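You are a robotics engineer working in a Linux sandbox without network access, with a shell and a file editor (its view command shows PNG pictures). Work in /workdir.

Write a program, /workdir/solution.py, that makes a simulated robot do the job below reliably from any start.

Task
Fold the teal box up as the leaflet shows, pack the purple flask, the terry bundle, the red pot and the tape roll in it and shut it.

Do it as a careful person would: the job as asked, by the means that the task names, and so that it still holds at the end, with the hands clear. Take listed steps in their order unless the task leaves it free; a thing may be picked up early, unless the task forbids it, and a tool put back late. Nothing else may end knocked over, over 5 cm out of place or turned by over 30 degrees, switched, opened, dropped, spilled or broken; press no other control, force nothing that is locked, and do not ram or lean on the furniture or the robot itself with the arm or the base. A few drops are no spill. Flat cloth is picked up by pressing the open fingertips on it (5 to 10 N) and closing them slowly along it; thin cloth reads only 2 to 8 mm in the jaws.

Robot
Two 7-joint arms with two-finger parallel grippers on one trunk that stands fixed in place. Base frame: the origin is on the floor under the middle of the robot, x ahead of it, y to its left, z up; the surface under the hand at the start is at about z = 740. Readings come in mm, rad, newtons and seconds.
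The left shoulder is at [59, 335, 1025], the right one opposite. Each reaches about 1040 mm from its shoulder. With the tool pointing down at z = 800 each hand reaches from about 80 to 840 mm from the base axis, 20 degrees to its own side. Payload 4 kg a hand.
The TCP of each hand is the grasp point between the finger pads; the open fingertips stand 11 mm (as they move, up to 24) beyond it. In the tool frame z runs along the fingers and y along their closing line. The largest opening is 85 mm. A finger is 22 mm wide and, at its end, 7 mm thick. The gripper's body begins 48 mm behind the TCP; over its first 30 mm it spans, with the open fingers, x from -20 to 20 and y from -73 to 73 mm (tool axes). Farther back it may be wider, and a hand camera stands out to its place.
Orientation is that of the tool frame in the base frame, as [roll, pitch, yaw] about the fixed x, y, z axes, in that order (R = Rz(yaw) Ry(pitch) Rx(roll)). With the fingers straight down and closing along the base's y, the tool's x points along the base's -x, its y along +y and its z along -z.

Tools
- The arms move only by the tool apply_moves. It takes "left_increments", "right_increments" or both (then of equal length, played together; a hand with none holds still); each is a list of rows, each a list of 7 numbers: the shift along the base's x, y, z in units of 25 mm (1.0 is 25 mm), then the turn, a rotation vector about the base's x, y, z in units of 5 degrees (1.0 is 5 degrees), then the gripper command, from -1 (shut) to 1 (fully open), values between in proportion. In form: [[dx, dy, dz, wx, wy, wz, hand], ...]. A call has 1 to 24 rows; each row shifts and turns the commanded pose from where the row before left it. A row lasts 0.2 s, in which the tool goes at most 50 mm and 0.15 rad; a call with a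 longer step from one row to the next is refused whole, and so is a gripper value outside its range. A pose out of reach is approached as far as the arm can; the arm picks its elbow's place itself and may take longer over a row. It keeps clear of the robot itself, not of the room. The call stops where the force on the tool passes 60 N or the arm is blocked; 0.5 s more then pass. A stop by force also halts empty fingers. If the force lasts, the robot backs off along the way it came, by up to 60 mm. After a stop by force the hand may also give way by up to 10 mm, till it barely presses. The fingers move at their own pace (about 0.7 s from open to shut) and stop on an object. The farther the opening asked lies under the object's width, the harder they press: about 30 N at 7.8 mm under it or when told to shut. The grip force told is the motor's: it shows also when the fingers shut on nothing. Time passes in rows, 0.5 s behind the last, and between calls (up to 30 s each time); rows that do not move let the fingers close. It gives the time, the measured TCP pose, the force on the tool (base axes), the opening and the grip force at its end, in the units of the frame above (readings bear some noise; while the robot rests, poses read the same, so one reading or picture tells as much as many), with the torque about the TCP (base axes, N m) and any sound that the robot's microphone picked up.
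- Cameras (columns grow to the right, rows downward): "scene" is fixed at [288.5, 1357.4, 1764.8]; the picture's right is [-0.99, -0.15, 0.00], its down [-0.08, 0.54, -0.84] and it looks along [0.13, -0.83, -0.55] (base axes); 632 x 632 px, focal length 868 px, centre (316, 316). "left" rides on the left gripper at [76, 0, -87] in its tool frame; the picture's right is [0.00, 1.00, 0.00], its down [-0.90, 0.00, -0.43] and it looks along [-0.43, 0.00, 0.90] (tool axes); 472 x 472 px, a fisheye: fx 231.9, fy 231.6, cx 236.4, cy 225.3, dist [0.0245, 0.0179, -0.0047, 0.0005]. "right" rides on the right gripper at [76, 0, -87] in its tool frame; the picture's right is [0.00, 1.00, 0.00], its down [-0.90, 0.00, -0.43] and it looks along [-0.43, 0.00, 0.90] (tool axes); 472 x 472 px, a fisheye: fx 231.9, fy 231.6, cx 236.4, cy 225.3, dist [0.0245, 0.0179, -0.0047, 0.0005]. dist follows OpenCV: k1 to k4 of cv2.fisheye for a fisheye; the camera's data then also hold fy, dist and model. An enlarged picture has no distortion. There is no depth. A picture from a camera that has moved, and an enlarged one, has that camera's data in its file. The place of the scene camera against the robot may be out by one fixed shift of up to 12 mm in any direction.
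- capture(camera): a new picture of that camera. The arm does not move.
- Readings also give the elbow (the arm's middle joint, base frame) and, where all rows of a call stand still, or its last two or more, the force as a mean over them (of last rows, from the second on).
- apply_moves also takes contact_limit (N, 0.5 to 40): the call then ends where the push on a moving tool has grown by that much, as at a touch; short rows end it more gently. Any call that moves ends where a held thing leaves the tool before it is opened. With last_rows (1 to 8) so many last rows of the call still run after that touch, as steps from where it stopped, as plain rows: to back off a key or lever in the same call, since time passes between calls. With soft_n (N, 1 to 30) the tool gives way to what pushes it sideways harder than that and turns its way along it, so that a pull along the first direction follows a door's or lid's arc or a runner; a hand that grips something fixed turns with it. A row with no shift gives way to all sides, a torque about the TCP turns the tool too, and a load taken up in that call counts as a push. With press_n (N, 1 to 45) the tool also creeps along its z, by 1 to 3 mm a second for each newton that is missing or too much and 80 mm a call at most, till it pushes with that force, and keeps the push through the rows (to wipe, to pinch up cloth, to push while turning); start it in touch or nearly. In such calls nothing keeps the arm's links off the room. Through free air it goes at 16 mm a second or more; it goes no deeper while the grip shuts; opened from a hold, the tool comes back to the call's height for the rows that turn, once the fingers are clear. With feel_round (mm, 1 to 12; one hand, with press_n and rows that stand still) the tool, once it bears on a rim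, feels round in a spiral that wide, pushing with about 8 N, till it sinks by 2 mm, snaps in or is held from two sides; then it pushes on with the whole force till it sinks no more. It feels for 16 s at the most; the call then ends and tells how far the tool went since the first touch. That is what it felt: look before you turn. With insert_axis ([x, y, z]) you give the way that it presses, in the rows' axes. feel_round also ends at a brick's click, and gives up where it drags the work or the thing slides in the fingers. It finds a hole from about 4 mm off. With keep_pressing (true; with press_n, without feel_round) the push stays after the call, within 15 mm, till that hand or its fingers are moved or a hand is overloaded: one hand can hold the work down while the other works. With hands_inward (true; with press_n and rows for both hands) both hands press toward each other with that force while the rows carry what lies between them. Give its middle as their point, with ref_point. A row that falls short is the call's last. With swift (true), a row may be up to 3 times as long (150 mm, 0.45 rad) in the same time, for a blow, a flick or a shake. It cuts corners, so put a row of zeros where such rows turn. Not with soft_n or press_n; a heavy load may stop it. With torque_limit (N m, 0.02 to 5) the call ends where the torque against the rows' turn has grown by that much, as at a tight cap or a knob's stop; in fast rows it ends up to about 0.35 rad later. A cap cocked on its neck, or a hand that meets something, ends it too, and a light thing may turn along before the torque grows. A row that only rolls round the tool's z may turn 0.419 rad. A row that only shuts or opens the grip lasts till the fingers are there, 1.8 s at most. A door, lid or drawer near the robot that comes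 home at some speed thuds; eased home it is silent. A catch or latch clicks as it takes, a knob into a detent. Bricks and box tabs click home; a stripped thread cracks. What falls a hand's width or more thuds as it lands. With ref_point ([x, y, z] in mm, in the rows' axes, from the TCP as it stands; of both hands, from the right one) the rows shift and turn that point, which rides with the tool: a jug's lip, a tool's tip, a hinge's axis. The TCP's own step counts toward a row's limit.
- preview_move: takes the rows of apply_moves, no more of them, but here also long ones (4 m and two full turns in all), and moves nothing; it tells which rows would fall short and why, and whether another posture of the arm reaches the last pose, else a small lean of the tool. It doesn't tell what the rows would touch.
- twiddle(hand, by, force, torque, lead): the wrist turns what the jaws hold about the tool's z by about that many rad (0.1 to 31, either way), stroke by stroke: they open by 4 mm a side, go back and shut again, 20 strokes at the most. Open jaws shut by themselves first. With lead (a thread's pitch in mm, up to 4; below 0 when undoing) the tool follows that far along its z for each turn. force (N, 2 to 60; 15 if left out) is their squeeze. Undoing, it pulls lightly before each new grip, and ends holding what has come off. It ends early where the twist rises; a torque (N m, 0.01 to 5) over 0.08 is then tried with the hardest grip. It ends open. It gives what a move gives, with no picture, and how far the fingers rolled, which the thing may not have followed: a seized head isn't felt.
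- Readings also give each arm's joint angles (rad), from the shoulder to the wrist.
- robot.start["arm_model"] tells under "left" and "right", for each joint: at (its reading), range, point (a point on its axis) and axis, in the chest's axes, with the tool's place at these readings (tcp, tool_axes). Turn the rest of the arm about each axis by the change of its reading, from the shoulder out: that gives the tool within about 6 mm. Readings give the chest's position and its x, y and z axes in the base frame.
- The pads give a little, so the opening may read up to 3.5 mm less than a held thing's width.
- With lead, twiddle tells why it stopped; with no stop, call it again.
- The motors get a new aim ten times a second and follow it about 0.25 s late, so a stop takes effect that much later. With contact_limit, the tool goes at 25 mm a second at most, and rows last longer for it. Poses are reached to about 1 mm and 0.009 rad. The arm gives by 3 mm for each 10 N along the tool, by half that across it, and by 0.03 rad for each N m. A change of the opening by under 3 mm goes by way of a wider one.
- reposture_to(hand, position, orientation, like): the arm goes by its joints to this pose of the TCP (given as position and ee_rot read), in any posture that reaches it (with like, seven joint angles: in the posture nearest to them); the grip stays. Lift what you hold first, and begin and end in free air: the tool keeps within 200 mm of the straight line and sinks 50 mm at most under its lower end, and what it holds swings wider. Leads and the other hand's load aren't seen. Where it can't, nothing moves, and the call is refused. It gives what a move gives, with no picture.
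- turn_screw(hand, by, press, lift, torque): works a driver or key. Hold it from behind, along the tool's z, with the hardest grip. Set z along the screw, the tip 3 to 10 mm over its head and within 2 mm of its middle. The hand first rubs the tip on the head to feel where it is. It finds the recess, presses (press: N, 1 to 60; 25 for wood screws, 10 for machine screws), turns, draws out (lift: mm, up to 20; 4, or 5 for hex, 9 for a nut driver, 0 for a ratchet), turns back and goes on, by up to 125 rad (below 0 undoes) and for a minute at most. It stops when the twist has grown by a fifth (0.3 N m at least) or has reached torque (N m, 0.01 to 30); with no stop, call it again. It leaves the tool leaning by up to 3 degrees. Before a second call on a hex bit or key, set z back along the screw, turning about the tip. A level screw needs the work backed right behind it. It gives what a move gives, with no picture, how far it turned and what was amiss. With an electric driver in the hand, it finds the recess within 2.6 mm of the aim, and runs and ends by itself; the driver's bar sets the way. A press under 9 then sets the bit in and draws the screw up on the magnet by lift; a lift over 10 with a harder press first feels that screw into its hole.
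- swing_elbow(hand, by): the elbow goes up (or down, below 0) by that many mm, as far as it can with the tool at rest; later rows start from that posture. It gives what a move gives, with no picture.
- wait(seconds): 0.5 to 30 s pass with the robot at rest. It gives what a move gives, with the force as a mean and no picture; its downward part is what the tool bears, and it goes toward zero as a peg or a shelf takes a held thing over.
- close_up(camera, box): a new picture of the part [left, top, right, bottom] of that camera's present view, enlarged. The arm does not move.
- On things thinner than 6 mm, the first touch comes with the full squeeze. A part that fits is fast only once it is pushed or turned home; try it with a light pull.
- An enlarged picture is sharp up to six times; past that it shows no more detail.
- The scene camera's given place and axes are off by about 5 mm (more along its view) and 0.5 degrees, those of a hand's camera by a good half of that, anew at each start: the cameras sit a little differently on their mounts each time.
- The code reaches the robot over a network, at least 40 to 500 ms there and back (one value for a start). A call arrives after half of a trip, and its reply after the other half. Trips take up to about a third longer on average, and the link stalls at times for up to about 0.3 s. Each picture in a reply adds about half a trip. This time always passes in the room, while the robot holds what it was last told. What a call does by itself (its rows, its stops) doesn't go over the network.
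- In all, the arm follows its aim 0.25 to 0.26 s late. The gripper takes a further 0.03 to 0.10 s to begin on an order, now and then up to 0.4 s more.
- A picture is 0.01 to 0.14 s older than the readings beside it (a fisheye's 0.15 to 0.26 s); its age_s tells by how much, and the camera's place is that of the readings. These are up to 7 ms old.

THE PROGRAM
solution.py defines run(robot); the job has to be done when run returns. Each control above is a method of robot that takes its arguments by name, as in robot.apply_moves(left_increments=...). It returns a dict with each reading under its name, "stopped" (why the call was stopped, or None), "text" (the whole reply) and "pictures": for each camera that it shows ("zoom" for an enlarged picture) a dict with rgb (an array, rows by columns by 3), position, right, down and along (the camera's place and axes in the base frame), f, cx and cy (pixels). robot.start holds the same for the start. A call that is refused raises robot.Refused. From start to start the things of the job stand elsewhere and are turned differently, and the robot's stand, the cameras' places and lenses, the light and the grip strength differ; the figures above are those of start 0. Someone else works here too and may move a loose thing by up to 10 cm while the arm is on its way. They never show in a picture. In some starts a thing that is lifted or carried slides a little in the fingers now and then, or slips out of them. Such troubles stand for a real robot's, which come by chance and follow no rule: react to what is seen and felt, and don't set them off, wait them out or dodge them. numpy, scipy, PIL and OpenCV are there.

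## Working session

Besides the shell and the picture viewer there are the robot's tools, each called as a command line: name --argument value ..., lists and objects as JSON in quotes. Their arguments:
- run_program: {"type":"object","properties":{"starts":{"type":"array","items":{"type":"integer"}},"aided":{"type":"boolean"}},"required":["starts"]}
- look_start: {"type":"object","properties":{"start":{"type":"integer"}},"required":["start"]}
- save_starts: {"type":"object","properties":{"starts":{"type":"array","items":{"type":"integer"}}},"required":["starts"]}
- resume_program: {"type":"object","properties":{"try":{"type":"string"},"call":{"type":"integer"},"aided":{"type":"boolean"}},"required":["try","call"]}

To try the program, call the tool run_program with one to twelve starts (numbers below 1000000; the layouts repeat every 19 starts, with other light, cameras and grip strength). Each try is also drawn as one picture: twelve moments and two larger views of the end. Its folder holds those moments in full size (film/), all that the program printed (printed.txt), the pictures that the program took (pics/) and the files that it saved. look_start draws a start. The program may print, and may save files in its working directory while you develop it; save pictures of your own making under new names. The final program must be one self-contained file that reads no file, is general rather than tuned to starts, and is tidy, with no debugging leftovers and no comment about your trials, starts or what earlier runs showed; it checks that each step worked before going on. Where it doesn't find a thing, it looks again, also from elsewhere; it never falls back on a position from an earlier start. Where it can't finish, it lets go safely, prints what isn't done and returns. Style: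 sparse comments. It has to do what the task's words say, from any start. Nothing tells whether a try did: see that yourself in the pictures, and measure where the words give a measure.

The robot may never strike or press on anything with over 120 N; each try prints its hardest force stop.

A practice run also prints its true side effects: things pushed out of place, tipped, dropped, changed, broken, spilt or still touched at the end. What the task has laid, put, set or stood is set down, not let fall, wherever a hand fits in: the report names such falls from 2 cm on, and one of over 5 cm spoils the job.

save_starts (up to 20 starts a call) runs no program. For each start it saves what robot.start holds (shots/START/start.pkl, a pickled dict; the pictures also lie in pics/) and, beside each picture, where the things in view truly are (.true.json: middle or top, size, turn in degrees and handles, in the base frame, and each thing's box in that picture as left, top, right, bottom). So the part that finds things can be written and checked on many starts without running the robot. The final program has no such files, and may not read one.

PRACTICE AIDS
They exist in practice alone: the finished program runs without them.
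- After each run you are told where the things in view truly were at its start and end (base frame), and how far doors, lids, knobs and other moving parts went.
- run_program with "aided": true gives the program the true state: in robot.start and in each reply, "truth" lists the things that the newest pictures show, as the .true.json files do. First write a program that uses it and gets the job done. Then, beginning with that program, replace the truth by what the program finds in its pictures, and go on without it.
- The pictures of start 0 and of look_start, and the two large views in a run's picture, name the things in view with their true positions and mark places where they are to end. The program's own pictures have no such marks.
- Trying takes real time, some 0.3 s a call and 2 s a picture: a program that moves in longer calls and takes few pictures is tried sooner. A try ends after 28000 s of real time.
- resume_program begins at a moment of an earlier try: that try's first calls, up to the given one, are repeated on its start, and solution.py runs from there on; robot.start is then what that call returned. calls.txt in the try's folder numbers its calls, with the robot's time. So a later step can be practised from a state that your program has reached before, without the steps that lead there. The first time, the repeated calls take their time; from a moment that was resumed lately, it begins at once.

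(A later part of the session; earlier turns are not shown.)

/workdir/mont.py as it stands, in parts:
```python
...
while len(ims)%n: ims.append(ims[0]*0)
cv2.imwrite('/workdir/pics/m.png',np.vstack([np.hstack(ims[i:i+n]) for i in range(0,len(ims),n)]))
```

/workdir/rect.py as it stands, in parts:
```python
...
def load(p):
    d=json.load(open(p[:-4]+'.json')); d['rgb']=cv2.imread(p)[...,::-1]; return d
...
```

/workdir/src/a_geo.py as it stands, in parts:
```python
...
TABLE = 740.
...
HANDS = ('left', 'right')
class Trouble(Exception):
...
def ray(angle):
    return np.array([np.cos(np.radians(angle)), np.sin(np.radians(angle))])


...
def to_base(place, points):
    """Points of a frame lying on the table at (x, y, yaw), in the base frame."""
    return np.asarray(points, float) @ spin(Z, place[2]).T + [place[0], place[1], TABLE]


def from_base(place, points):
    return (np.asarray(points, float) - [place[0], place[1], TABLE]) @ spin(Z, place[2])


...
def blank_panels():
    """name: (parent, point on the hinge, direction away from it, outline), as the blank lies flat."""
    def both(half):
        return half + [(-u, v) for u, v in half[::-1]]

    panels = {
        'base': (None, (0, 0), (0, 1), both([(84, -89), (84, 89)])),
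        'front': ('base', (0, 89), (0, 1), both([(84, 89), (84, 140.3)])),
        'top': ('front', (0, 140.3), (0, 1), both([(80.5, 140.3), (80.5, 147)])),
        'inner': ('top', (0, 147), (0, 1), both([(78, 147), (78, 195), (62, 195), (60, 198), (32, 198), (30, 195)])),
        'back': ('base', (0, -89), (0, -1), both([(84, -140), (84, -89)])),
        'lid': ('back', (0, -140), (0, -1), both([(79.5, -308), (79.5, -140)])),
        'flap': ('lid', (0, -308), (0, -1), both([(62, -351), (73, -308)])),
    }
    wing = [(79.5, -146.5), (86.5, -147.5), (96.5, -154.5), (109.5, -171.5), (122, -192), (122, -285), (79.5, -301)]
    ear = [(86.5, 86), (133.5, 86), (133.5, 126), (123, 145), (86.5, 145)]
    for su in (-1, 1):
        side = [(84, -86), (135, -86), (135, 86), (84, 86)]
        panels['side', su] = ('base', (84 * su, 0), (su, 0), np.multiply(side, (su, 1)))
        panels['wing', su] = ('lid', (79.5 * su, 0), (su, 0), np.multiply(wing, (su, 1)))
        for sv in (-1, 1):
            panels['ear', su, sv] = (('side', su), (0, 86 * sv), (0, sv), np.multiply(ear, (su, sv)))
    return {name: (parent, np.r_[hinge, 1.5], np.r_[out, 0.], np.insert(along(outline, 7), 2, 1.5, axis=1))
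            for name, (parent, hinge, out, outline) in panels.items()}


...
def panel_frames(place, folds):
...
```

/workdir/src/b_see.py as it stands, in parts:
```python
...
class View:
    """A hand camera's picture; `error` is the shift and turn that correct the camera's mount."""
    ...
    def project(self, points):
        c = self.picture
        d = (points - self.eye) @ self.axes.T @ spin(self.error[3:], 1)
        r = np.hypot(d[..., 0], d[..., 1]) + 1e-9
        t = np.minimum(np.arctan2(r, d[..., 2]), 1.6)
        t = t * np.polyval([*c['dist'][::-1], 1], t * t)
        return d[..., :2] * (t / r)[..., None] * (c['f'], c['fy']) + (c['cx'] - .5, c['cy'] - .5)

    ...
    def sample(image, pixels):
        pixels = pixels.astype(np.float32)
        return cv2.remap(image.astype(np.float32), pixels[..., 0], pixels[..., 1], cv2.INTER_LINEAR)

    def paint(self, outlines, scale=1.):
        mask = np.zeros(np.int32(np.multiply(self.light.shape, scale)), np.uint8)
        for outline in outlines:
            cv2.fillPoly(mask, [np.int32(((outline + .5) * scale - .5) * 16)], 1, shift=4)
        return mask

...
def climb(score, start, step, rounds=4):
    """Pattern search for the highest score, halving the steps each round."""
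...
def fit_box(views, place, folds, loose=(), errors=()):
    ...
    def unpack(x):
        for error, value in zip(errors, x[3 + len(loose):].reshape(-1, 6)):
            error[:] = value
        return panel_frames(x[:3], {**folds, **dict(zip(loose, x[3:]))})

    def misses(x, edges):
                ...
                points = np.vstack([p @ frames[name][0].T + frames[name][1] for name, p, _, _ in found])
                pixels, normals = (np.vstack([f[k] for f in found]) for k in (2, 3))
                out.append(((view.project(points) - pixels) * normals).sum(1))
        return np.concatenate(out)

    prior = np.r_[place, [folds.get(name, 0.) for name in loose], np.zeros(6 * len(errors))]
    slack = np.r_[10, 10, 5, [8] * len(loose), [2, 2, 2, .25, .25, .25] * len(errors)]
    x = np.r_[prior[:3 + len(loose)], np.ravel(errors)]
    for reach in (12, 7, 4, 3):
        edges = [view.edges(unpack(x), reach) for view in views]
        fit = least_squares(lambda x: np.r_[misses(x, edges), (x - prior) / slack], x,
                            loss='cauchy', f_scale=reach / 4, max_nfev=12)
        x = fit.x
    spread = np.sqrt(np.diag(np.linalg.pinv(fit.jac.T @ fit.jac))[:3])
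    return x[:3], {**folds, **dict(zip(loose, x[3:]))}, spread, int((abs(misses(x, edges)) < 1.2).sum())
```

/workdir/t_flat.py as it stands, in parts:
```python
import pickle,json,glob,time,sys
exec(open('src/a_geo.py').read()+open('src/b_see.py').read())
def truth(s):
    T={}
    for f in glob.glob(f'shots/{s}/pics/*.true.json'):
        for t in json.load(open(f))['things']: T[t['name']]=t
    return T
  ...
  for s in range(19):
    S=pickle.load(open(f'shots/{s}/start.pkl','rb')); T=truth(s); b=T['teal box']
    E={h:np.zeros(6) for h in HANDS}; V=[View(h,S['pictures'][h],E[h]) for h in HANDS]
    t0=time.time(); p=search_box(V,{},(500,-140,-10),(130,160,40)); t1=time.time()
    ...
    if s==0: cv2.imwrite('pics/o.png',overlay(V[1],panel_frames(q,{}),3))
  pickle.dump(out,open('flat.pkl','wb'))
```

View /workdir/pics/o.png

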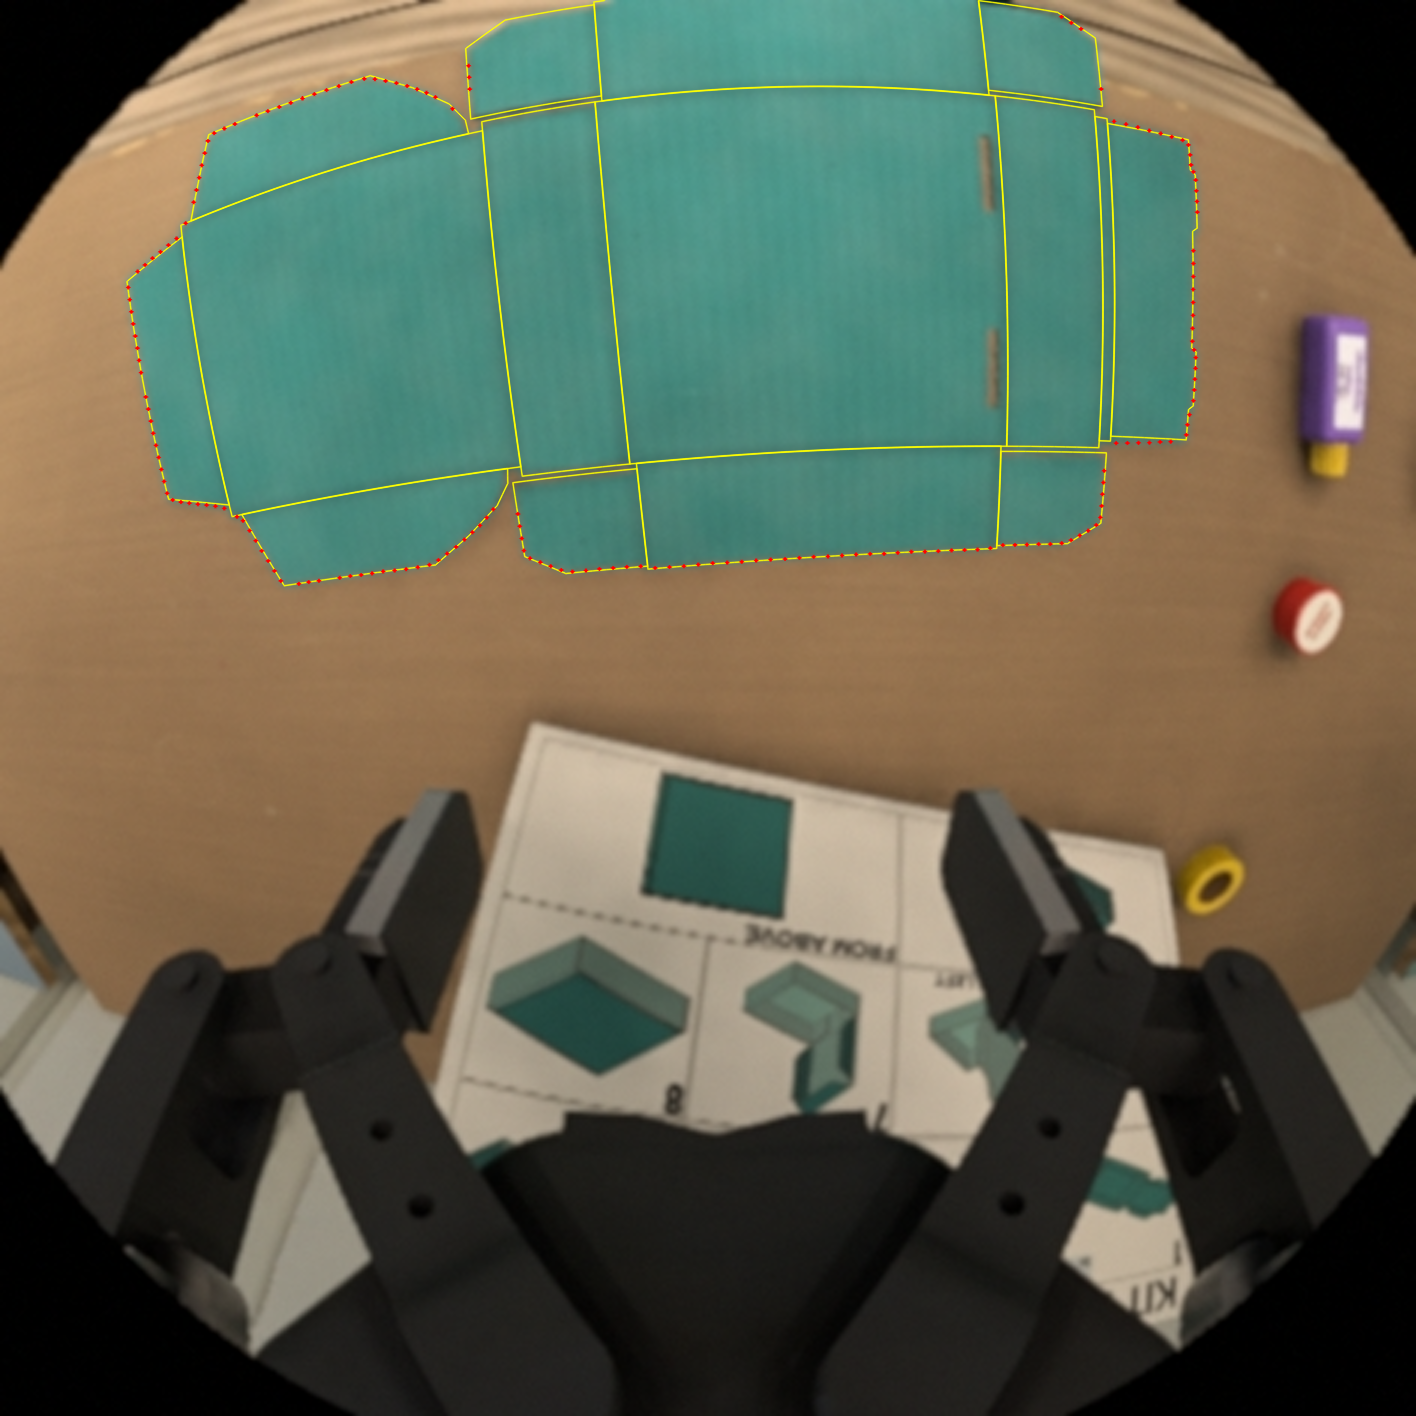

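```bash
cd /workdir; python3 - <<'E'
s=open('src/b_see.py').read()
old=s[s.index("    for reach in (12, 7, 4, 3):"):s.index("    return x[:3], {**folds")]
new='''    for reach in (12, 7, 4, 3, 3):
        edges = [view.edges(unpack(x), reach) for view in views]
        weight = 1 / np.hypot(1, misses(x, edges) * 5 / reach)
        fit = least_squares(lambda x: np.r_[misses(x, edges) * weight, (x - prior) / slack], x, max_nfev=4)
        x = fit.x
    spread = np.sqrt(np.diag(np.linalg.inv(fit.jac.T @ fit.jac))[:3])
'''
open('src/b_see.py','w').write(s.replace(old,new))
E
python3 t_flat.py; cat > t2.py <<'E'
from t_flat import *
import collections
F=pickle.load(open('flat.pkl','rb')); acc=collections.defaultdict(list); ims=[]
for s in range(19):
    S=pickle.load(open(f'shots/{s}/start.pkl','rb')); q,E=F[s]; fr=panel_frames(q,{})
    for h in HANDS:
        v=View(h,S['pictures'][h],E[h])
        if h=='right':
            for n,p,px,nr in v.edges(fr,3):
                P=to_base(q,p); r=((px-v.project(P))*nr).sum(1); d=np.linalg.norm(P-v.eye,axis=1)/232
                for a,b in zip(p,r*d): acc[(n if isinstance(n,str) else n[0],int(abs(a[0])//14*14),int(a[1]//28*28))].append(b)
            X,Y=np.meshgrid(np.arange(100,900,3.),np.arange(500,-700,-3.))
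            im=v.sample(v.rgb,v.project(np.stack([X,Y,X*0+740],-1))); ims.append(im[...,::-1])
print(' '.join(f'{k}:{np.median(a):.1f}' for k,a in sorted(acc.items()) if len(a)>8))
ims+= [ims[0]*0]*2
cv2.imwrite('pics/m.png',np.vstack([np.hstack(ims[i:i+7]) for i in (0,7,14)]))
E
python3 t2.py
```

```text
0 [0. 2. 0.] [-0.3  1.1  0.5] [1.73 1.57 0.19] 285 [ 0.6  0.4 -1.1  0.1 -0.1 -0.1] [-0.5 -1.   2.5 -0.   0.   0.1] [-0.38, -0.4] 0.3 0.2
1 [ 1. -1. -1.] [ 1.  -0.4 -0.8] [1.83 1.67 0.2 ] 351 [ 1.6 -0.1 -1.2  0.   0.   0.1] [-1.6  0.2  1.   0.  -0.   0. ] [-0.32, -0.32] 0.3 0.2
2 [-2. -1.  1.] [-1.7  2.5  0.4] [1.72 1.61 0.18] 359 [-0.8  1.7  2.1 -0.   0.1 -0.2] [ 0.7 -2.6 -0.2 -0.   0.4  0.2] [-0.35, -0.32] 0.3 0.2
3 [0. 1. 0.] [ 1.7 -0.6  0. ] [1.75 1.65 0.2 ] 322 [ 0.5  0.6 -2.7 -0.1 -0.3 -0.2] [-0.5 -0.7  2.7 -0.1  0.   0.1] [-0.28, -0.24] 0.3 0.2
4 [ 0. -1.  0.] [-0.   0.2 -0.5] [1.77 1.68 0.19] 386 [ 0.   0.9  1.8 -0.1  0.2  0. ] [-0.  -1.6 -0.5 -0.   0.2 -0. ] [-0.24, -0.29] 0.3 0.2
5 [-1.  1.  0.] [-0.1  0.9 -0.3] [1.81 1.64 0.18] 381 [ 1.3  0.8 -2.7 -0.1 -0.2 -0.1] [-1.3 -0.7  2.5 -0.2  0.1  0.1] [-0.3, -0.29] 0.3 0.2
6 [2. 0. 0.] [ 0.6  2.  -0.1] [1.85 1.65 0.2 ] 307 [ 1.3  1.1  0.9 -0.1  0.2 -0.1] [-1.4 -1.4 -0.2  0.1  0.   0. ] [-0.31, -0.31] 0.3 0.2
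7 [-4. -3.  0.] [-3.8  1.8 -0.2] [1.74 1.58 0.2 ] 340 [ 0.3 -0.5  3.2  0.   0.4  0.1] [-0.5 -2.4  2.8 -0.1  0.3  0.1] [-0.32, -0.33] 0.3 0.2
8 [0. 1. 1.] [2.2 1.7 0.7] [1.73 1.7  0.19] 351 [-0.2  1.9  0.5 -0.2  0.1 -0.2] [ 0.2 -0.1 -4.6 -0.2  0.  -0. ] [-0.3, -0.29] 0.3 0.2
9 [0. 1. 0.] [ 0.3  0.8 -0.3] [1.67 1.62 0.2 ] 339 [ 1.3 -0.9 -1.5 -0.2 -0.1  0.2] [-1.3 -1.   5.5 -0.1 -0.  -0. ] [-0.31, -0.35] 0.3 0.2
10 [0. 0. 0.] [ 0.1 -1.1  0.3] [1.76 1.66 0.19] 367 [ 1.9  1.1 -0.7 -0.2 -0.   0. ] [-1.8 -1.   0.4 -0.2 -0.  -0.1] [-0.28, -0.3] 0.3 0.2
11 [ 0. -1.  0.] [-0.9  1.6  0.2] [1.73 1.6  0.19] 338 [-0.6  1.   1.  -0.1  0.1 -0.1] [ 0.5 -2.   1.2 -0.1  0.4  0.1] [-0.34, -0.35] 0.3 0.2
12 [0. 0. 0.] [-0.6  1.1  0.4] [1.7  1.54 0.18] 361 [-0.7 -0.6 -0.   0.2 -0.1  0.1] [ 0.6 -0.8  2.9  0.1  0.1 -0. ] [-0.32, -0.33] 0.3 0.2
13 [ 0. -4. -1.] [ 2.5 -3.1 -0. ] [1.95 1.72 0.21] 257 [ 1.8 -0.3 -0.4  0.1  0.2  0. ] [-1.8  3.3 -6.1  0.1 -0.1  0.1] [-0.34, -0.4] 0.3 0.2
14 [ 4. -1.  1.] [ 4.  -1.9  0.6] [1.73 1.56 0.19] 383 [-0.2  0.5 -2.   0.1 -0.2 -0.1] [ 0.2  2.  -3.4 -0.   0.1  0.1] [-0.29, -0.29] 0.3 0.2
15 [3. 1. 0.] [ 3.1  1.2 -0.2] [1.67 1.61 0.19] 318 [ 2.3  0.5 -0.1 -0.2  0.1  0. ] [-2.3 -0.7  0.4 -0.   0.1  0. ] [-0.35, -0.31] 0.3 0.2
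16 [2. 0. 0.] [ 3.2 -2.2  0.1] [1.75 1.62 0.18] 379 [ 3.5  1.5 -4.  -0.2 -0.1  0. ] [-3.4  0.7 -0.8 -0.2 -0.1 -0.1] [-0.21, -0.26] 0.2 0.2
17 [1. 4. 0.] [3.2 0.2 0.6] [1.8  1.68 0.19] 378 [ 1.7  0.9 -2.2 -0.2 -0.2 -0.1] [-1.6  1.  -1.9 -0.4 -0.1 -0.1] [-0.34, -0.36] 0.3 0.2
18 [ 2. -2.  0.] [ 1.1 -0.8  0.4] [1.7  1.56 0.18] 395 [ 1.1 -0.  -0.4 -0.   0.2  0.1] [-1.2 -0.4  1.5  0.1  0.2  0.1] [-0.37, -0.38] 0.3 0.2
('ear', 84, 140):-0.1 ('ear', 98, -168):-0.3 ('ear', 98, 140):-0.1 ('ear', 112, -168):-0.4 ('ear', 112, 140):-0.3 ('ear', 126, -140):-0.6 ('ear', 126, -112):-0.5 ('ear', 126, 84):-0.4 ('ear', 126, 112):-0.5 ('flap', 0, -364):0.1 ('flap', 14, -364):-0.0 ('flap', 28, -364):-0.1 ('flap', 42, -364):-0.1 ('flap', 56, -364):0.3 ('flap', 56, -336):1.2 ('flap', 70, -336):1.5 ('inner', 0, 168):0.2 ('inner', 14, 168):0.3 ('inner', 28, 196):0.2 ('inner', 42, 196):0.2 ('inner', 56, 168):1.0 ('inner', 56, 196):0.4 ('inner', 70, 140):2.3 ('inner', 70, 168):0.6 ('lid', 70, -308):0.7 ('side', 126, -84):-0.3 ('side', 126, -56):-0.2 ('side', 126, -28):-0.2 ('side', 126, 0):-0.1 ('side', 126, 28):-0.1 ('side', 126, 56):-0.1 ('wing', 70, -308):1.2 ('wing', 84, -308):0.7 ('wing', 98, -308):0.6 ('wing', 98, -196):0.2 ('wing', 98, -168):0.2 ('wing', 112, -308):0.1 ('wing', 112, -280):0.1 ('wing', 112, -252):0.1 ('wing', 112, -224):0.2 ('wing', 112, -196):-0.3[ WARN:0@0.711] global loadsave.cpp:1063 imwrite_ Unsupported depth image for selected encoder is fallbacked to CV_8U.
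```

View /workdir/pics/m.png

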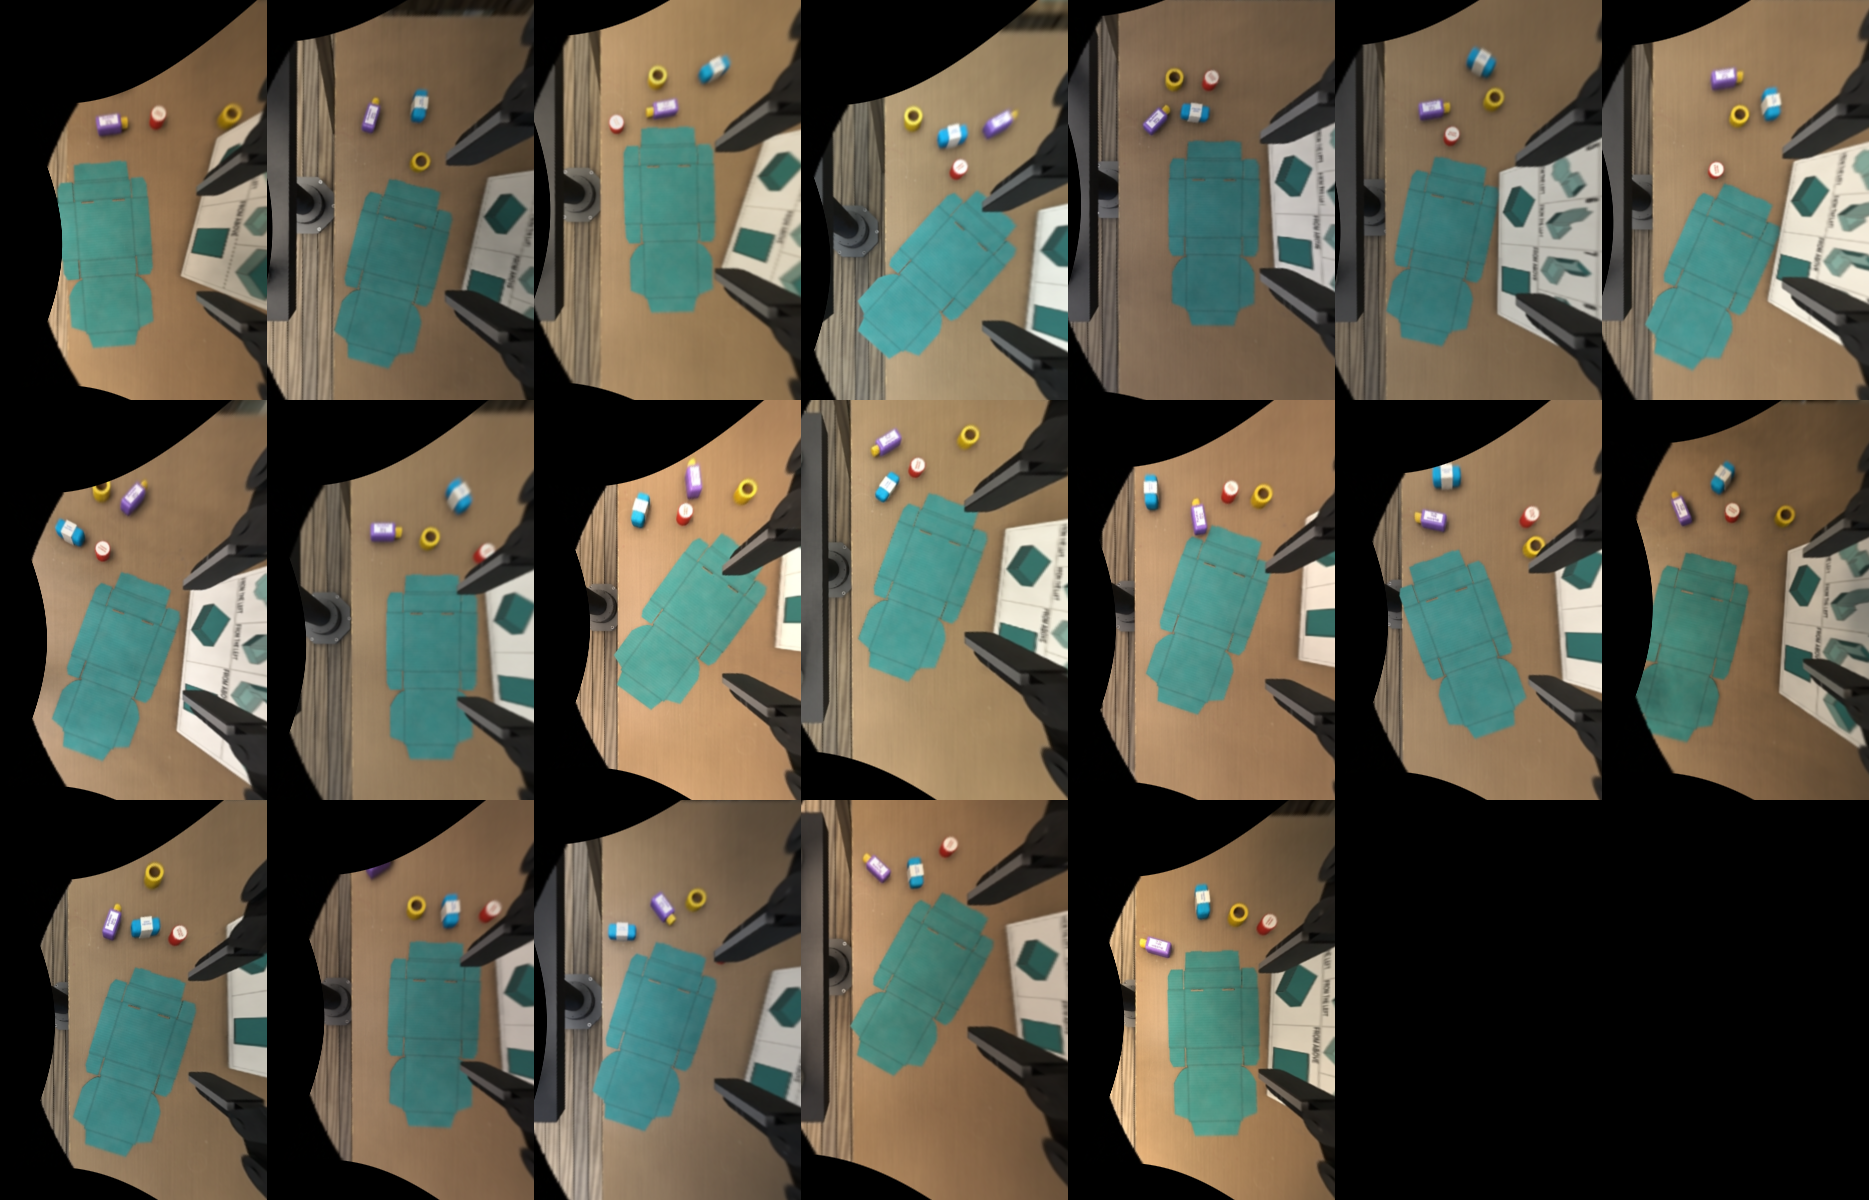

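```bash
cd /workdir; python3 - <<'E'
import pickle,glob,re,collections
c=collections.Counter(); ex={}
for f in glob.glob('runs/*/log.pkl'):
    for l in pickle.load(open(f,'rb')):
        r=l['r']
        for k in r: c['KEY '+k]+=1
        for line in r['text'].split('\n'):
            k=re.sub(r'-?\d+\.?\d*','#',line)[:400]; c[k]+=1; ex[k]=line
        c['ST '+re.sub(r'\d+','#',str(r['stopped']))]+=1
for k,n in c.items(): print(n,ex.get(k,k)[:500])
E
ls runs/023_start2 runs/024_start2; for r in 023 024 025 026 027; do echo == $r; cut -c1-170 runs/${r}_start2/printed.txt | head -24; done
```

```text
261 KEY stopped
261 KEY text
261 KEY t
261 KEY left_position
261 KEY left_ee_rot
261 KEY left_ft_force
35 KEY left_still pressing with
261 KEY left_torque
261 KEY left_opening
261 KEY left_grasp_force
261 KEY left_joint angles
261 KEY left_elbow
261 KEY right_position
261 KEY right_ee_rot
261 KEY right_ft_force
261 KEY right_torque
261 KEY right_opening
261 KEY right_grasp_force
261 KEY right_joint angles
261 KEY right_elbow
118 KEY right joints allow a turn about the tool's z of
261 KEY chest position
261 KEY chest axes
261 t: 481.5
261 left_position: [512.4, 26.6, 914.7]
261 left_ee_rot: [-3.14, 0.178, 1.628]
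261 left_ft_force: [0.8, 0.0, -0.2]
35 left_still pressing with: 42
261 left_torque: [-0.04, 0.0, 0.01]
261 left_opening: 0.0
261 left_grasp_force: 31.8
261 left_joint angles: [0.787, 0.628, 0.475, 1.485, -0.501, 1.056, -1.789]
261 left_elbow: [239.7, 156.7, 1361.5]
261 right_position: [522.5, -204.2, 884.9]
261 right_ee_rot: [2.637, -0.002, -3.082]
261 right_ft_force: [0.7, -0.6, -0.1]
261 right_torque: [0.0, 0.04, 0.01]
261 right_opening: 77.9
261 right_grasp_force: 0.0
261 right_joint angles: [-0.738, 1.171, -1.463, 1.679, 0.801, 1.075, 2.433]
261 right_elbow: [337.7, -599.1, 1193.1]
118 right joints allow a turn about the tool's z of: [6.283, -0.873]
261 chest position: [-0.0, -0.1, 1024.8]
261 chest axes: [[1.0, 0.0, 0.0], [0.0, 1.0, 0.0], [0.0, 0.0, 1.0]]
254 ST None
93 KEY left_mean force
93 KEY right_mean force
93 left_mean force: [0.27, 0.04, -0.13]
93 right_mean force: [-0.33, -0.03, 0.32]
164 KEY left joints allow a turn about the tool's z of
164 left joints allow a turn about the tool's z of: [5.934, -1.571]
53 KEY right_still pressing with
53 right_still pressing with: 25
55 KEY stops so far
5 KEY stopped in row 9 (left hand)
55 stops so far: 6
6 stopped in row 9 (left hand): the arm was blocked (hand on something outside); the commanded pose is now the measured one
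6 ST stopped in row # (left hand): the arm was blocked (hand on something outside); the commanded pose is now the measured one
2 KEY stopped in row 4 (left hand)
1 stopped in row 9 (left hand): the arm was blocked; the commanded pose is now the measured one
1 ST stopped in row # (left hand): the arm was blocked; the commanded pose is now the measured one
1 KEY heard
1 heard: click, click
1 KEY left hand out of reach, approached as far as the arm can
1 left hand out of reach, approached as far as the arm can: row 5 (row 5: joint 4 at its end (1 is at the shoulder); short by 17.0 mm and 0.0 rad)
runs/023_start2:
calls.txt
film
film.png
log.pkl
pics
printed.txt
solution.py

runs/024_start2:
calls.txt
film
film.png
log.pkl
pics
printed.txt
solution.py
== 023
  box [509.7 -83.5] 1.4 t 236.3
     front_wall=90 inner_wall=121 Lback_ear=90 Lfront_ear=90 Lside=88 Rback_ear=90 Rside=88 wall_top=50 | box [0. 1. 1.] 0 0
press | l [55.5 83.0 24.0] e[0.5 -1.0 -0.0] a0.3 F[0.9 -0.4 -0.2] w13.2 | r [-50.1 85.5 58.7] e[-0.1 0.5 2.7] a0.4 F[-1.0 -0.4 5.1] w0.0 
      | box [ 0. -1.  2.] 1 0
press | l [55.6 83.0 23.8] e[0.6 -1.0 -0.2] a0.4 F[1.5 0.5 0.0] w13.2 | r [-50.0 85.9 58.0] e[-0.0 0.9 6.0] a0.1 F[-0.7 -0.5 10.3] w0.0 
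     wall_top=52 | box [ 0. -1.  2.] 1 0
press | l [55.5 83.1 23.8] e[0.5 -0.9 -0.2] a0.4 F[1.5 0.6 -0.2] w13.1 | r [-49.9 86.4 57.5] e[0.1 1.4 9.5] a0.1 F[-1.7 -1.7 17.1] w0.0 
     inner_wall=117 wall_top=55 | box [ 0. -1.  2.] 1 0
press | l [55.4 83.3 24.0] e[0.4 -0.7 -0.0] a0.4 F[1.0 1.4 -0.1] w13.1 | r [-49.9 86.9 57.1] e[0.1 1.9 13.1] a0.1 F[-2.9 -2.6 22.2] w0.0 
     inner_wall=113 wall_top=60 | box [ 0. -1.  2.] 0 1
press | l [55.3 83.5 24.1] e[0.3 -0.5 0.1] a0.4 F[1.5 2.2 0.1] w13.1 | r [-49.7 86.6 56.3] e[0.3 1.6 16.3] a0.2 F[-4.6 -3.9 27.7] w0.0 
     inner_wall=103 wall_top=71 | box [ 0. -1.  2.] 0 1
pinch | l [55.3 85.0 24.7] e[0.3 -1.0 0.7] a0.4 F[2.0 0.0 0.1] w9.5 | r [-49.5 86.5 56.1] e[0.5 1.5 16.1] a0.2 F[-4.7 -4.5 28.4] w0.0 
     inner_wall=107 wall_top=74 | box [ 0. -1.  3.] 0 1
  !! ['heard: click, click']
loose | l [55.0 86.0 24.4] e[0.0 -0.0 0.4] a0.1 F[-0.1 -0.1 0.0] w14.6 | r [-49.2 87.7 55.3] e[0.8 2.7 15.3] a0.2 F[-3.8 -2.0 26.8] w0.0 
     back_wall=-2 inner_wall=98 wall_top=81 | box [ 0. -0.  5.] 0 2
     back_wall=-0 | box [ 0. -1.  2.] 0 0
      | box [ 0. -1.  2.] 0 0
== 024
  box [509.8 -84.8] 1.0 t 276.0
  box [509.9 -84.8] 0.9 t 280.7
  !! ['left hand out of reach, approached as far as the arm can: row 5 (row 5: joint 4 at its end (1 is at the shoulder); short by 17.0 mm and 0.0 rad)']
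  box [509.9 -84.8] 0.9 t 285.4
in | l [22.4 -223.4 21.2] e[-17.0 -0.5 -66.1] a0.1 F[0.1 -0.3 0.3] w0.0 | r [-122.0 -240.1 1.9] e[-0.8 -0.1 -0.5] a0.4 F[-0.1 -0.2 0.4] w0.0 
arc | r [-118.4 -240.3 24.4] e[-1.4 -0.3 0.1] a0.3 F[-0.0 0.2 -0.2] w0.0 
     inner_wall=99 Lback_ear=90 Lside=89 Rback_ear=90 Rside=89 wall_top=80 | box [3. 1. 1.] 2 0
SLIP
  box [513.1 -84.1] 2.9 t 306.7
  box [520.  -91.1] 3.3 t 311.4
in | l [-37.6 -240.1 4.0] e[10.4 -7.8 -8.0] a2.2 F[-11.0 11.6 40.5] w0.0 | r [133.4 -238.1 0.3] e[14.4 1.8 8.2] a2.4 F[21.0 0.2 0.9] w0.0 
arc | r [126.5 -238.5 23.7] e[12.0 1.5 8.7] a2.2 F[17.9 -0.5 5.0] w0.0 
     Llid_wing=34 | box [0. 0. 2.] 0 0
     Llid_wing=13 | box [0. 0. 2.] 0 0
push | r [57.4 -238.4 10.0] e[1.1 1.6 2.1] a0.4 F[2.7 0.1 3.1] w0.0 
     Llid_wing=167 | box [0. 0. 2.] 0 0
     Llid_wing=96 | box [0. 0. 2.] 0 0
  box [516.9 -84.7] 2.9 t 346.8
  box [521.1 -94.3] 3.1 t 350.9
in | l [0.7 -194.7 2.6] e[5.1 -14.6 -9.4] a1.6 F[-5.9 14.2 38.6] w0.0 | r [-2.6 -362.2 -0.1] e[-1.5 -13.4 4.1] a1.5 F[-1.0 -15.3 4.4] w0.0 
arc | r [-2.2 -356.0 22.5] e[-1.0 -11.7 4.0] a1.5 F[-0.8 -15.2 4.7] w0.0 
     lid_flap=32 | box [-0. -1.  2.] 0 0
     lid_flap=11 | box [-0. -1.  2.] 0 0
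push | r [-1.1 -299.2 29.3] e[-0.3 -1.5 1.3] a0.4 F[0.7 -2.6 0.6] w0.0 
== 025
  box [517.  -87.7] 3.0 t 377.0
  box [517.  -87.7] 3.0 t 388.4
  box [516.2 -87.1] 3.0 t 393.8
in | l [24.7 -233.0 5.9] e[0.8 -0.0 -0.0] a0.1 F[1.0 -0.3 3.1] w0.0 | r [-120.7 -237.0 3.1] e[0.5 -2.0 0.7] a0.3 F[0.3 0.0 0.2] w0.0 
arc | r [-116.7 -236.7 25.1] e[0.2 -1.7 0.8] a0.3 F[0.2 0.2 0.5] w0.0 
     inner_wall=99 Lback_ear=90 Llid_wing=94 Lside=89 lid_flap=68 Rback_ear=90 Rside=89 | box [7. 1. 1.] 1 0
SLIP
  box [522.9 -87.1] 3.9 t 409.8
grip | l [0.3 86.3 30.6] e[0.3 0.3 0.6] a0.2 F[-0.2 -0.1 0.3] w9.6 
flap | r [-0.5 -318.2 21.2] e[-0.5 -1.8 1.5] a0.4 F[-0.2 2.7 2.4] w2.8 
up | l [0.8 86.1 30.4] e[0.8 0.1 0.4] a0.4 F[0.1 0.6 0.3] w9.6 | r [-0.0 -85.7 240.5] e[-0.0 -3.6 1.2] a0.5 F[0.3 -0.5 1.2] w2.8 
     front_wall=90 inner_wall=101 lid=11 lid_flap=19 Rfront_ear=90 wall_top=79 | box [ 1. -0.  2.] 0 0
back | r [0.6 -211.8 200.6] e[0.6 -2.3 0.4] a0.2 F[-0.3 0.5 -0.4] w2.8 
     back_wall=31 Lfront_ear=90 lid_flap=50 | box [ 1. -0.  2.] 0 0
  box [523.6 -86.9] 4.1 t 433.4
upright | l [0.2 86.0 30.4] e[0.6 0.0 0.4] a0.2 F[-0.8 0.6 0.0] w9.6 | r [-0.5 -70.4 198.0] e[-0.5 -2.2 0.7] a0.6 F[1.0 -0.3 -0.6] w0.2 
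     lid=8 | box [ 0. -0.  2.] 0 0
45 | l [1.0 87.3 30.5] e[1.3 1.3 0.5] a1.7 F[-0.9 5.6 0.2] w9.9 | r [2.0 -75.5 78.8] e[2.5 -6.8 9.7] a1.4 F[-1.1 -10.5 16.4] w80.3 
     back_wall=90 inner_wall=103 lid=33 wall_top=77 | box [1. 2. 1.] 0 0
     back_wall=56 lid=17 | box [ -1. 100.   1.] 0 0
72 | l [0.2 150.0 71.3] e[0.2 0.0 -0.7] a0.1 F[0.4 0.9 0.8] w0.0 | r [-0.2 -61.2 50.9] e[0.5 -1.8 1.2] a0.4 F[0.3 -1.0 -0.6] w78.3 
      | box [ -2. 122.   1.] 1 0
tuck | l [1.0 86.2 58.3] e[1.0 0.2 -0.7] a0.3 F[-0.6 0.4 -0.5] w0.0 | r [-0.4 -61.3 50.9] e[0.4 -1.9 1.2] a0.4 F[-0.4 -0.2 0.9] w78.3 
     back_wall=54 | box [ -2. 124.   1.] 0 0
== 026
  box [517.  -87.7] 3.0 t 377.0
pos10 | l [26.1 -234.7 4.8] e[2.6 -1.9 8.6] a0.4 F[0.4 0.5 6.6] w0.0 
pos20 | l [26.1 -234.7 4.1] e[4.1 -4.2 14.7] a0.9 F[-0.3 0.5 13.1] w0.0 
pos30 | l [26.1 -234.7 4.1] e[5.6 -6.4 21.5] a1.4 F[-0.3 0.4 18.6] w0.0 
pos40 | l [26.0 -234.7 4.1] e[7.1 -8.6 28.3] a1.8 F[-1.4 0.9 25.0] w0.0 
pos48 | l [26.0 -234.3 5.6] e[0.0 0.0 0.0] a0.0 F[0.3 -1.0 28.8] w0.0 stopped in row 4 (left hand): the arm was blocked (hand on s
     inner_wall=99 Lback_ear=90 Llid_wing=94 Lside=89 lid_flap=68 Rback_ear=90 Rside=89 | box [-0. -0.  1.] 0 0
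press0 | l [29.6 -241.6 5.2] e[0.0 0.0 0.0] a0.0 F[-6.4 9.3 26.9] w0.0 stopped in row 9 (left hand): the arm was blocked (hand on s
press0 | l [29.7 -241.7 5.4] e[0.1 -0.1 0.2] a0.3 F[-0.2 0.4 3.8] w0.0 
      | box [ 5. -7.  2.] 0 0
press0.5 | l [27.1 -235.8 5.6] e[0.0 0.0 0.0] a0.0 F[-5.2 7.1 26.0] w0.0 stopped in row 9 (left hand): the arm was blocked (hand on s
press0.5 | l [27.2 -235.9 5.6] e[0.1 -0.1 0.0] a0.2 F[-0.5 1.1 3.2] w0.0 
      | box [ 5. -8.  2.] 0 0
pos10 | l [25.3 -234.6 6.3] e[1.9 -1.8 10.1] a0.6 F[-0.8 2.9 10.2] w0.0 
pos20 | l [25.4 -234.6 6.1] e[3.4 -4.1 16.7] a1.1 F[-0.7 3.1 16.1] w0.0 
pos30 | l [25.4 -234.5 6.1] e[4.9 -6.2 23.5] a1.6 F[-0.6 2.7 21.3] w0.0 
pos40 | l [25.0 -234.6 5.9] e[6.0 -8.5 30.1] a2.1 F[-0.7 3.6 27.4] w0.0 
pos48 | l [24.7 -234.5 7.2] e[0.0 0.0 0.0] a0.0 F[-1.0 3.7 31.7] w0.0 stopped in row 4 (left hand): the arm was blocked (hand on s
      | box [ 6. -9.  2.] 0 0
press0 | l [30.0 -242.9 6.8] e[0.0 0.0 0.0] a0.0 F[-5.6 9.7 27.7] w0.0 stopped in row 9 (left hand): the arm was blocked (hand on s
press0 | l [30.1 -243.3 7.0] e[0.2 -0.3 0.1] a0.2 F[0.0 1.1 3.4] w0.0 
      | box [  9. -16.   2.] 0 0
press0.5 | l [25.4 -236.6 7.1] e[0.0 0.0 0.0] a0.0 F[-4.6 9.2 27.5] w0.0 stopped in row 9 (left hand): the arm was blocked; the comma
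press0.5 | l [25.4 -236.7 7.0] e[0.0 -0.1 -0.1] a0.1 F[-0.2 1.5 4.0] w0.0 
== 027
  box [517.  -87.7] 3.0 t 377.0
  box [517.  -87.7] 3.0 t 388.2
hold20 | l [25.9 -234.6 4.0] e[11.4 -4.4 23.4] a1.6 F[3.6 2.3 20.7] w0.0 
  box [517.1 -88.1] 2.9 t 392.7
in | l [29.0 -234.6 4.2] e[14.0 -4.8 23.6] a2.0 F[6.8 0.4 18.0] w0.0 | r [-130.1 -237.3 -0.2] e[-9.7 -2.9 -1.3] a1.5 F[-14.5 -1.0 0.8] w0.0 
arc | r [-124.0 -237.5 22.4] e[-7.9 -3.1 -0.9] a1.4 F[-12.8 -0.7 1.6] w0.0 
     inner_wall=99 Lback_ear=90 Llid_wing=94 Lside=89 lid_flap=68 Rback_ear=90 Rlid_wing=32 Rside=89 | box [ 2. -0.  2.] 0 0
     Rlid_wing=12 | box [ 2. -0.  2.] 0 0
push | r [-56.6 -237.3 15.1] e[2.4 -2.4 2.5] a0.3 F[0.1 0.6 4.1] w0.0 
     Rlid_wing=157 | box [1. 0. 2.] 0 0
     Rlid_wing=90 | box [1. 0. 2.] 0 0
  box [518.3 -88. ] 3.3 t 424.2
grip | l [0.3 85.8 31.3] e[0.3 -0.2 1.3] a0.2 F[-0.2 -0.2 0.1] w9.6 
flap | r [1.8 -318.5 20.8] e[1.8 -2.0 1.2] a0.4 F[0.0 1.9 0.9] w3.0 
up | l [-0.1 86.4 31.5] e[-0.1 0.4 1.5] a0.2 F[-2.2 0.6 3.7] w9.6 | r [0.6 -84.2 240.1] e[0.6 -2.1 0.9] a0.4 F[1.1 -0.3 1.2] w3.4 
     front_wall=90 inner_wall=101 lid=10 lid_flap=19 Rfront_ear=90 wall_top=79 | box [-0.  0.  1.] 0 0
back | r [0.6 -211.0 200.9] e[0.6 -1.6 0.7] a0.4 F[-0.2 -0.2 -0.2] w3.4 
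     back_wall=31 Lfront_ear=90 lid_flap=50 | box [ 1. -0.  2.] 0 0
  box [518.3 -88. ] 3.3 t 446.1
upright | l [-0.0 85.8 31.3] e[-0.1 -0.1 1.3] a0.2 F[-1.1 0.6 4.2] w9.6 | r [0.1 -70.8 197.3] e[0.1 -2.6 -0.0] a0.5 F[0.8 0.3 0.0] w0.1 
     lid=8 | box [-0. -0.  2.] 0 0
45 | l [1.4 86.9 31.3] e[1.4 1.0 1.3] a1.8 F[-1.2 4.7 2.6] w10.1 | r [2.1 -75.0 79.2] e[2.3 -6.3 9.9] a1.7 F[-2.6 -10.6 17.7] w80.1 
     back_wall=90 inner_wall=103 lid=33 wall_top=78 | box [1. 2. 1.] 0 0
     back_wall=54 lid=17 | box [  1. 103.   1.] 1 0
```

```bash
cd /workdir; python3 - <<'E'
s=open('src/a_geo.py').read()
s=s.replace("both([(78, 147), (78, 195), (62, 195), (60, 198), (32, 198), (30, 195)])","both([(80.5, 147), (78, 195), (62, 195), (60, 198), (32, 198), (30, 195)])")
s=s.replace("both([(62, -351), (73, -308)])","both([(63, -351), (75, -308)])").replace("(122, -285), (79.5, -301)]","(122, -285), (79.5, -302)]")
s=s.replace("ear = [(86.5, 86), (133.5, 86), (133.5, 126), (123, 145), (86.5, 145)]","ear = [(86.5, 86), (133.2, 86), (133.2, 126), (123, 145), (86.5, 145)]")
s+='''def thing_shapes():
    """name: (length, width, height, convex parts), with the origin under the place to grip."""
    def block(x0, x1, half, z0, z1, bevel):
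        return np.array([(x + sx * bevel * (k != 0), sy * (half - bevel * (k != 1)), z + sz * bevel * (k != 2))
                         for x, sx in ((x0, 1), (x1, -1)) for sy in (-1, 1) for z, sz in ((z0, 1), (z1, -1))
                         for k in range(3)])

    def drum(radius, height):
        return np.array([(*radius * ray(a), z) for a in range(0, 360, 20) for z in (0, height)])

    return {
        'purple flask': (88, 36, 26, [block(-36, 35, 18, 0, 26, 3), block(35, 52, 10, 3, 23, 3)]),
        'terry bundle': (80, 36, 28, [block(-40, 40, 18, 0, 28, 6)]),
        'red pot': (43, 43, 24, [drum(21.5, 24)]),
        'tape roll': (50, 50, 19, [drum(25, 19)]),
    }


THINGS = thing_shapes()


'''
open('src/a_geo.py','w').write(s)
E
cat > src/c_room.py <<'E'
GRID = np.stack(np.meshgrid(np.arange(120., 1000., 3.), np.arange(-720., 680., 3.), [TABLE], indexing='ij'), -1)[:, :, 0]


def from_above(view, image, height=0.):
    return view.sample(image, view.project(GRID + height * Z))


def thing_colour(view, name):
    red = np.log((view.rgb[..., 0] + 6) / (view.rgb[..., 1] + 6))
    return (view.light > 25) & {
        'purple flask': (view.green < -.3) & (red > .1),
        'terry bundle': (view.green < -.2) & (red < -.6),
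        'red pot': (red > .85) & (view.green > -.3),
        'tape roll': (view.green > .65) & (red < .4),
    }[name]


def find_thing(views, name, floor=0., near=None):
    """Where a thing lies, as (x, y, yaw), or None if it isn't plainly seen."""
    length, width, height, parts = THINGS[name]
    colours = [thing_colour(view, name) for view in views]
    votes = [colour - np.float32(~colour & (view.table | view.teal)) for view, colour in zip(views, colours)]

    def masks(place):
        for view in views:
            outlines = [view.project(to_base(place, part + floor * Z)).astype(np.float32) for part in parts]
            yield view.paint([cv2.convexHull(outline)[:, 0] for outline in outlines])

    def score(place):
        return sum(float((mask * vote).sum()) for mask, vote in zip(masks(place), votes))

    if near is None:
        seen = sum(from_above(view, colour, floor + height / 2) for view, colour in zip(views, colours))
        near = GRID.reshape(-1, 3)[cv2.GaussianBlur(seen, (0, 0), length / 9).argmax()]
    seeds = [(near[0], near[1], yaw) for yaw in (range(0, 360, 45) if length > width else [0])]
    place = max((climb(score, seed, (8, 8, 16), 2) for seed in seeds), key=lambda found: found[1])[0]
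    place = climb(score, place, (2, 2, 4), 3)[0]
    for mask, colour, vote in zip(masks(place), colours, votes):
        inside = mask > 0
        if inside.sum() > 100 and colour[inside].mean() > .22 and (vote[inside] < 0).mean() < .3:
            return place
    return None


def find_table_edge(views, beyond):
    """The x at which the smooth table gives way to the floor, coming from x = `beyond` toward the robot."""
    rough, count = 0., 0.
    for view in views:
        plain = (abs(view.cool - view.wood) < .35) & (view.light > 12)
        plain = cv2.erode(from_above(view, plain), np.ones((5, 5))) > .9
        look = from_above(view, np.log(view.light) + 2 * view.cool)
        rough = rough + (plain * (abs(np.gradient(look, axis=0)) > .035)).sum(1)
        count = count + plain.sum(1)
    xs = GRID[:, 0, 0]
    edges = xs[(xs < beyond) & (count > 40) & (rough > .35 * count)]
    return edges.max() - 2 if len(edges) else None


def find_leaflet(views, beyond):
    """The leaflet's foot as (middle, direction away from the robot, half its length), or None."""
    paper = sum(from_above(view, (view.cool > view.wood + .15) & ~view.teal
                           & (view.light > .8 * np.median(view.light[view.table])), 3) for view in views) > .5
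    paper &= GRID[..., 0] > beyond
    paper = cv2.morphologyEx(paper.astype(np.uint8), cv2.MORPH_OPEN, np.ones((3, 3)))
    _, labels, stats, _ = cv2.connectedComponentsWithStats(paper)
    paper = (paper > 0) & (stats[labels, cv2.CC_STAT_AREA] > 600)
    columns = np.flatnonzero(paper.any(0))
    front = GRID[paper.argmax(0)[columns], columns, :2]
    front = front[(front[:, 0] < 880) & (front[:, 1] < 330)]
    if len(front) < 40:
        return None
    lines = [(angle, depth) for angle in np.arange(-30, 30.5, .5) for depth in (front @ ray(angle))[::4]]
    angle, depth = max(lines, key=lambda line: (abs(front @ ray(line[0]) - line[1]) < 3).sum())
    run = front[abs(front @ ray(angle) - depth) < 4] @ ray(angle + 90)
    if len(run) < 40:
        return None
    half = max(np.ptp(run) / 2, 420 - np.ptp(run) / 2)
    return depth * ray(angle) + (run.max() + run.min()) / 2 * ray(angle + 90), angle, half


E
cat > t3.py <<'E'
from t_flat import *
exec(open('src/c_room.py').read())
F=pickle.load(open('flat.pkl','rb'))
for s in range(19):
    S=pickle.load(open(f'shots/{s}/start.pkl','rb')); q,E=F[s]; T=truth(s)
    V=[View(h,S['pictures'][h],E[h]) for h in HANDS]; t0=time.time()
    o=f'{s} edge {find_table_edge(V,q[0])}'; L=find_leaflet(V,q[0]+60); o+=f' leaf {L and (L[0].round(),float(L[1]),round(L[2]))}'
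    if 'leaflet' in T: l=T['leaflet']; o+=f" true {(l['centre'][:2]-96.5*ray(l['yaw']+90)).round()} {l['yaw']+90}"
    for n in THINGS:
        p=find_thing(V,n); t=T[n]
        o+=' | '+('None' if p is None else str(np.r_[from_base((*t['centre'][:2],t['yaw']),[p[0],p[1],740])[:2],(p[2]-t['yaw']+90)%360-90 if n[0] in 'pt' and n[1]!='a' else 0].round().astype(int)))
    print(o,round(time.time()-t0,1))
E
python3 t3.py
```

```text
0 edge 301.0 leaf (array([ 694., -119.]), -14.5, 214) true [ 691. -122.] -15.0 | [-9 -1  2] | None | [1 1 0] | [-1  1  0] 0.5
1 edge 304.0 leaf (array([ 710., -240.]), -13.0, 214) | [-8 -2 -1] | [ -1  -2 179] | [1 3 0] | [-3 -1  0] 0.4
2 edge 298.0 leaf (array([ 719., -128.]), -18.5, 222) | [-7 -2 -1] | None | None | [ 2 -1  0] 0.5
3 edge 355.0 leaf (array([ 783., -355.]), -6.0, 222) | [-4 -1 -1] | [ 1 -1  0] | None | [0 5 0] 0.5
4 edge 253.0 leaf (array([ 706., -128.]), 3.0, 248) | [-8  0 -1] | [  1   1 177] | [ 1 -2  0] | [ 0 -2  0] 0.5
5 edge 250.0 leaf (array([ 586., -234.]), -0.5, 216) true [ 586. -228.] -1.0 | [-8  0 -1] | [ -4   1 182] | None | [1 1 0] 0.5
6 edge 253.0 leaf (array([ 632., -192.]), -11.0, 211) true [ 629. -193.] -11.0 | [-6  2  0] | [ -1   3 178] | None | [0 2 0] 0.5
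7 edge None leaf (array([ 651., -232.]), -5.5, 257) true [ 650. -280.] -5.0 | [-7  4  0] | [-7 -3 -2] | None | [-4 -2  0] 0.5
8 edge 352.0 leaf (array([ 761., -198.]), 4.5, 215) | [-6  2 -1] | [ -3   3 184] | None | [0 4 0] 0.5
9 edge 559.0 leaf (array([835., -33.]), -4.0, 213) | [-6 -1 -4] | None | [1 0 0] | [ 0 -3  0] 0.5
10 edge 250.0 leaf (array([689., -67.]), -6.5, 240) | [-8 -1  0] | [-7  1  3] | None | [-1  0  0] 0.5
11 edge 298.0 leaf (array([ 796., -124.]), -3.5, 268) | [-7  1  1] | [-1 -5  2] | [-1  0  0] | [-2 -2  0] 0.5
12 edge 301.0 leaf (array([ 765., -132.]), 3.5, 211) | [-9  0 -1] | [ 2 -2  0] | [-3 -1  0] | [ 2 -1  0] 0.4
13 edge 205.0 leaf (array([ 642., -165.]), -3.5, 213) true [ 637. -158.] -4.0 | [-12  -1   1] | [ -2   5 182] | None | [-5  2  0] 0.5
14 edge 304.0 leaf (array([779., -93.]), 1.0, 213) | [-8 -3  1] | [  4  -3 182] | [3 1 0] | [ 1 -3  0] 0.5
15 edge 355.0 leaf (array([ 794., -161.]), 3.5, 226) | [-10   1   0] | [ -2   3 181] | None | [ 0 -3  0] 0.5
16 edge 304.0 leaf (array([ 761., -215.]), -14.0, 213) | [-3 -1  1] | [  3  -3 181] | None | [ 4 -3  0] 0.5
17 edge 253.0 leaf (array([735., -92.]), 6.0, 213) | [-10  -2  -6] | None | [-1  0  0] | [2 3 0] 0.4
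18 edge 304.0 leaf (array([ 703., -175.]), -2.0, 212) | [-8  2 -2] | None | [ 1 -2  0] | [ 3 -3  0] 0.5
```

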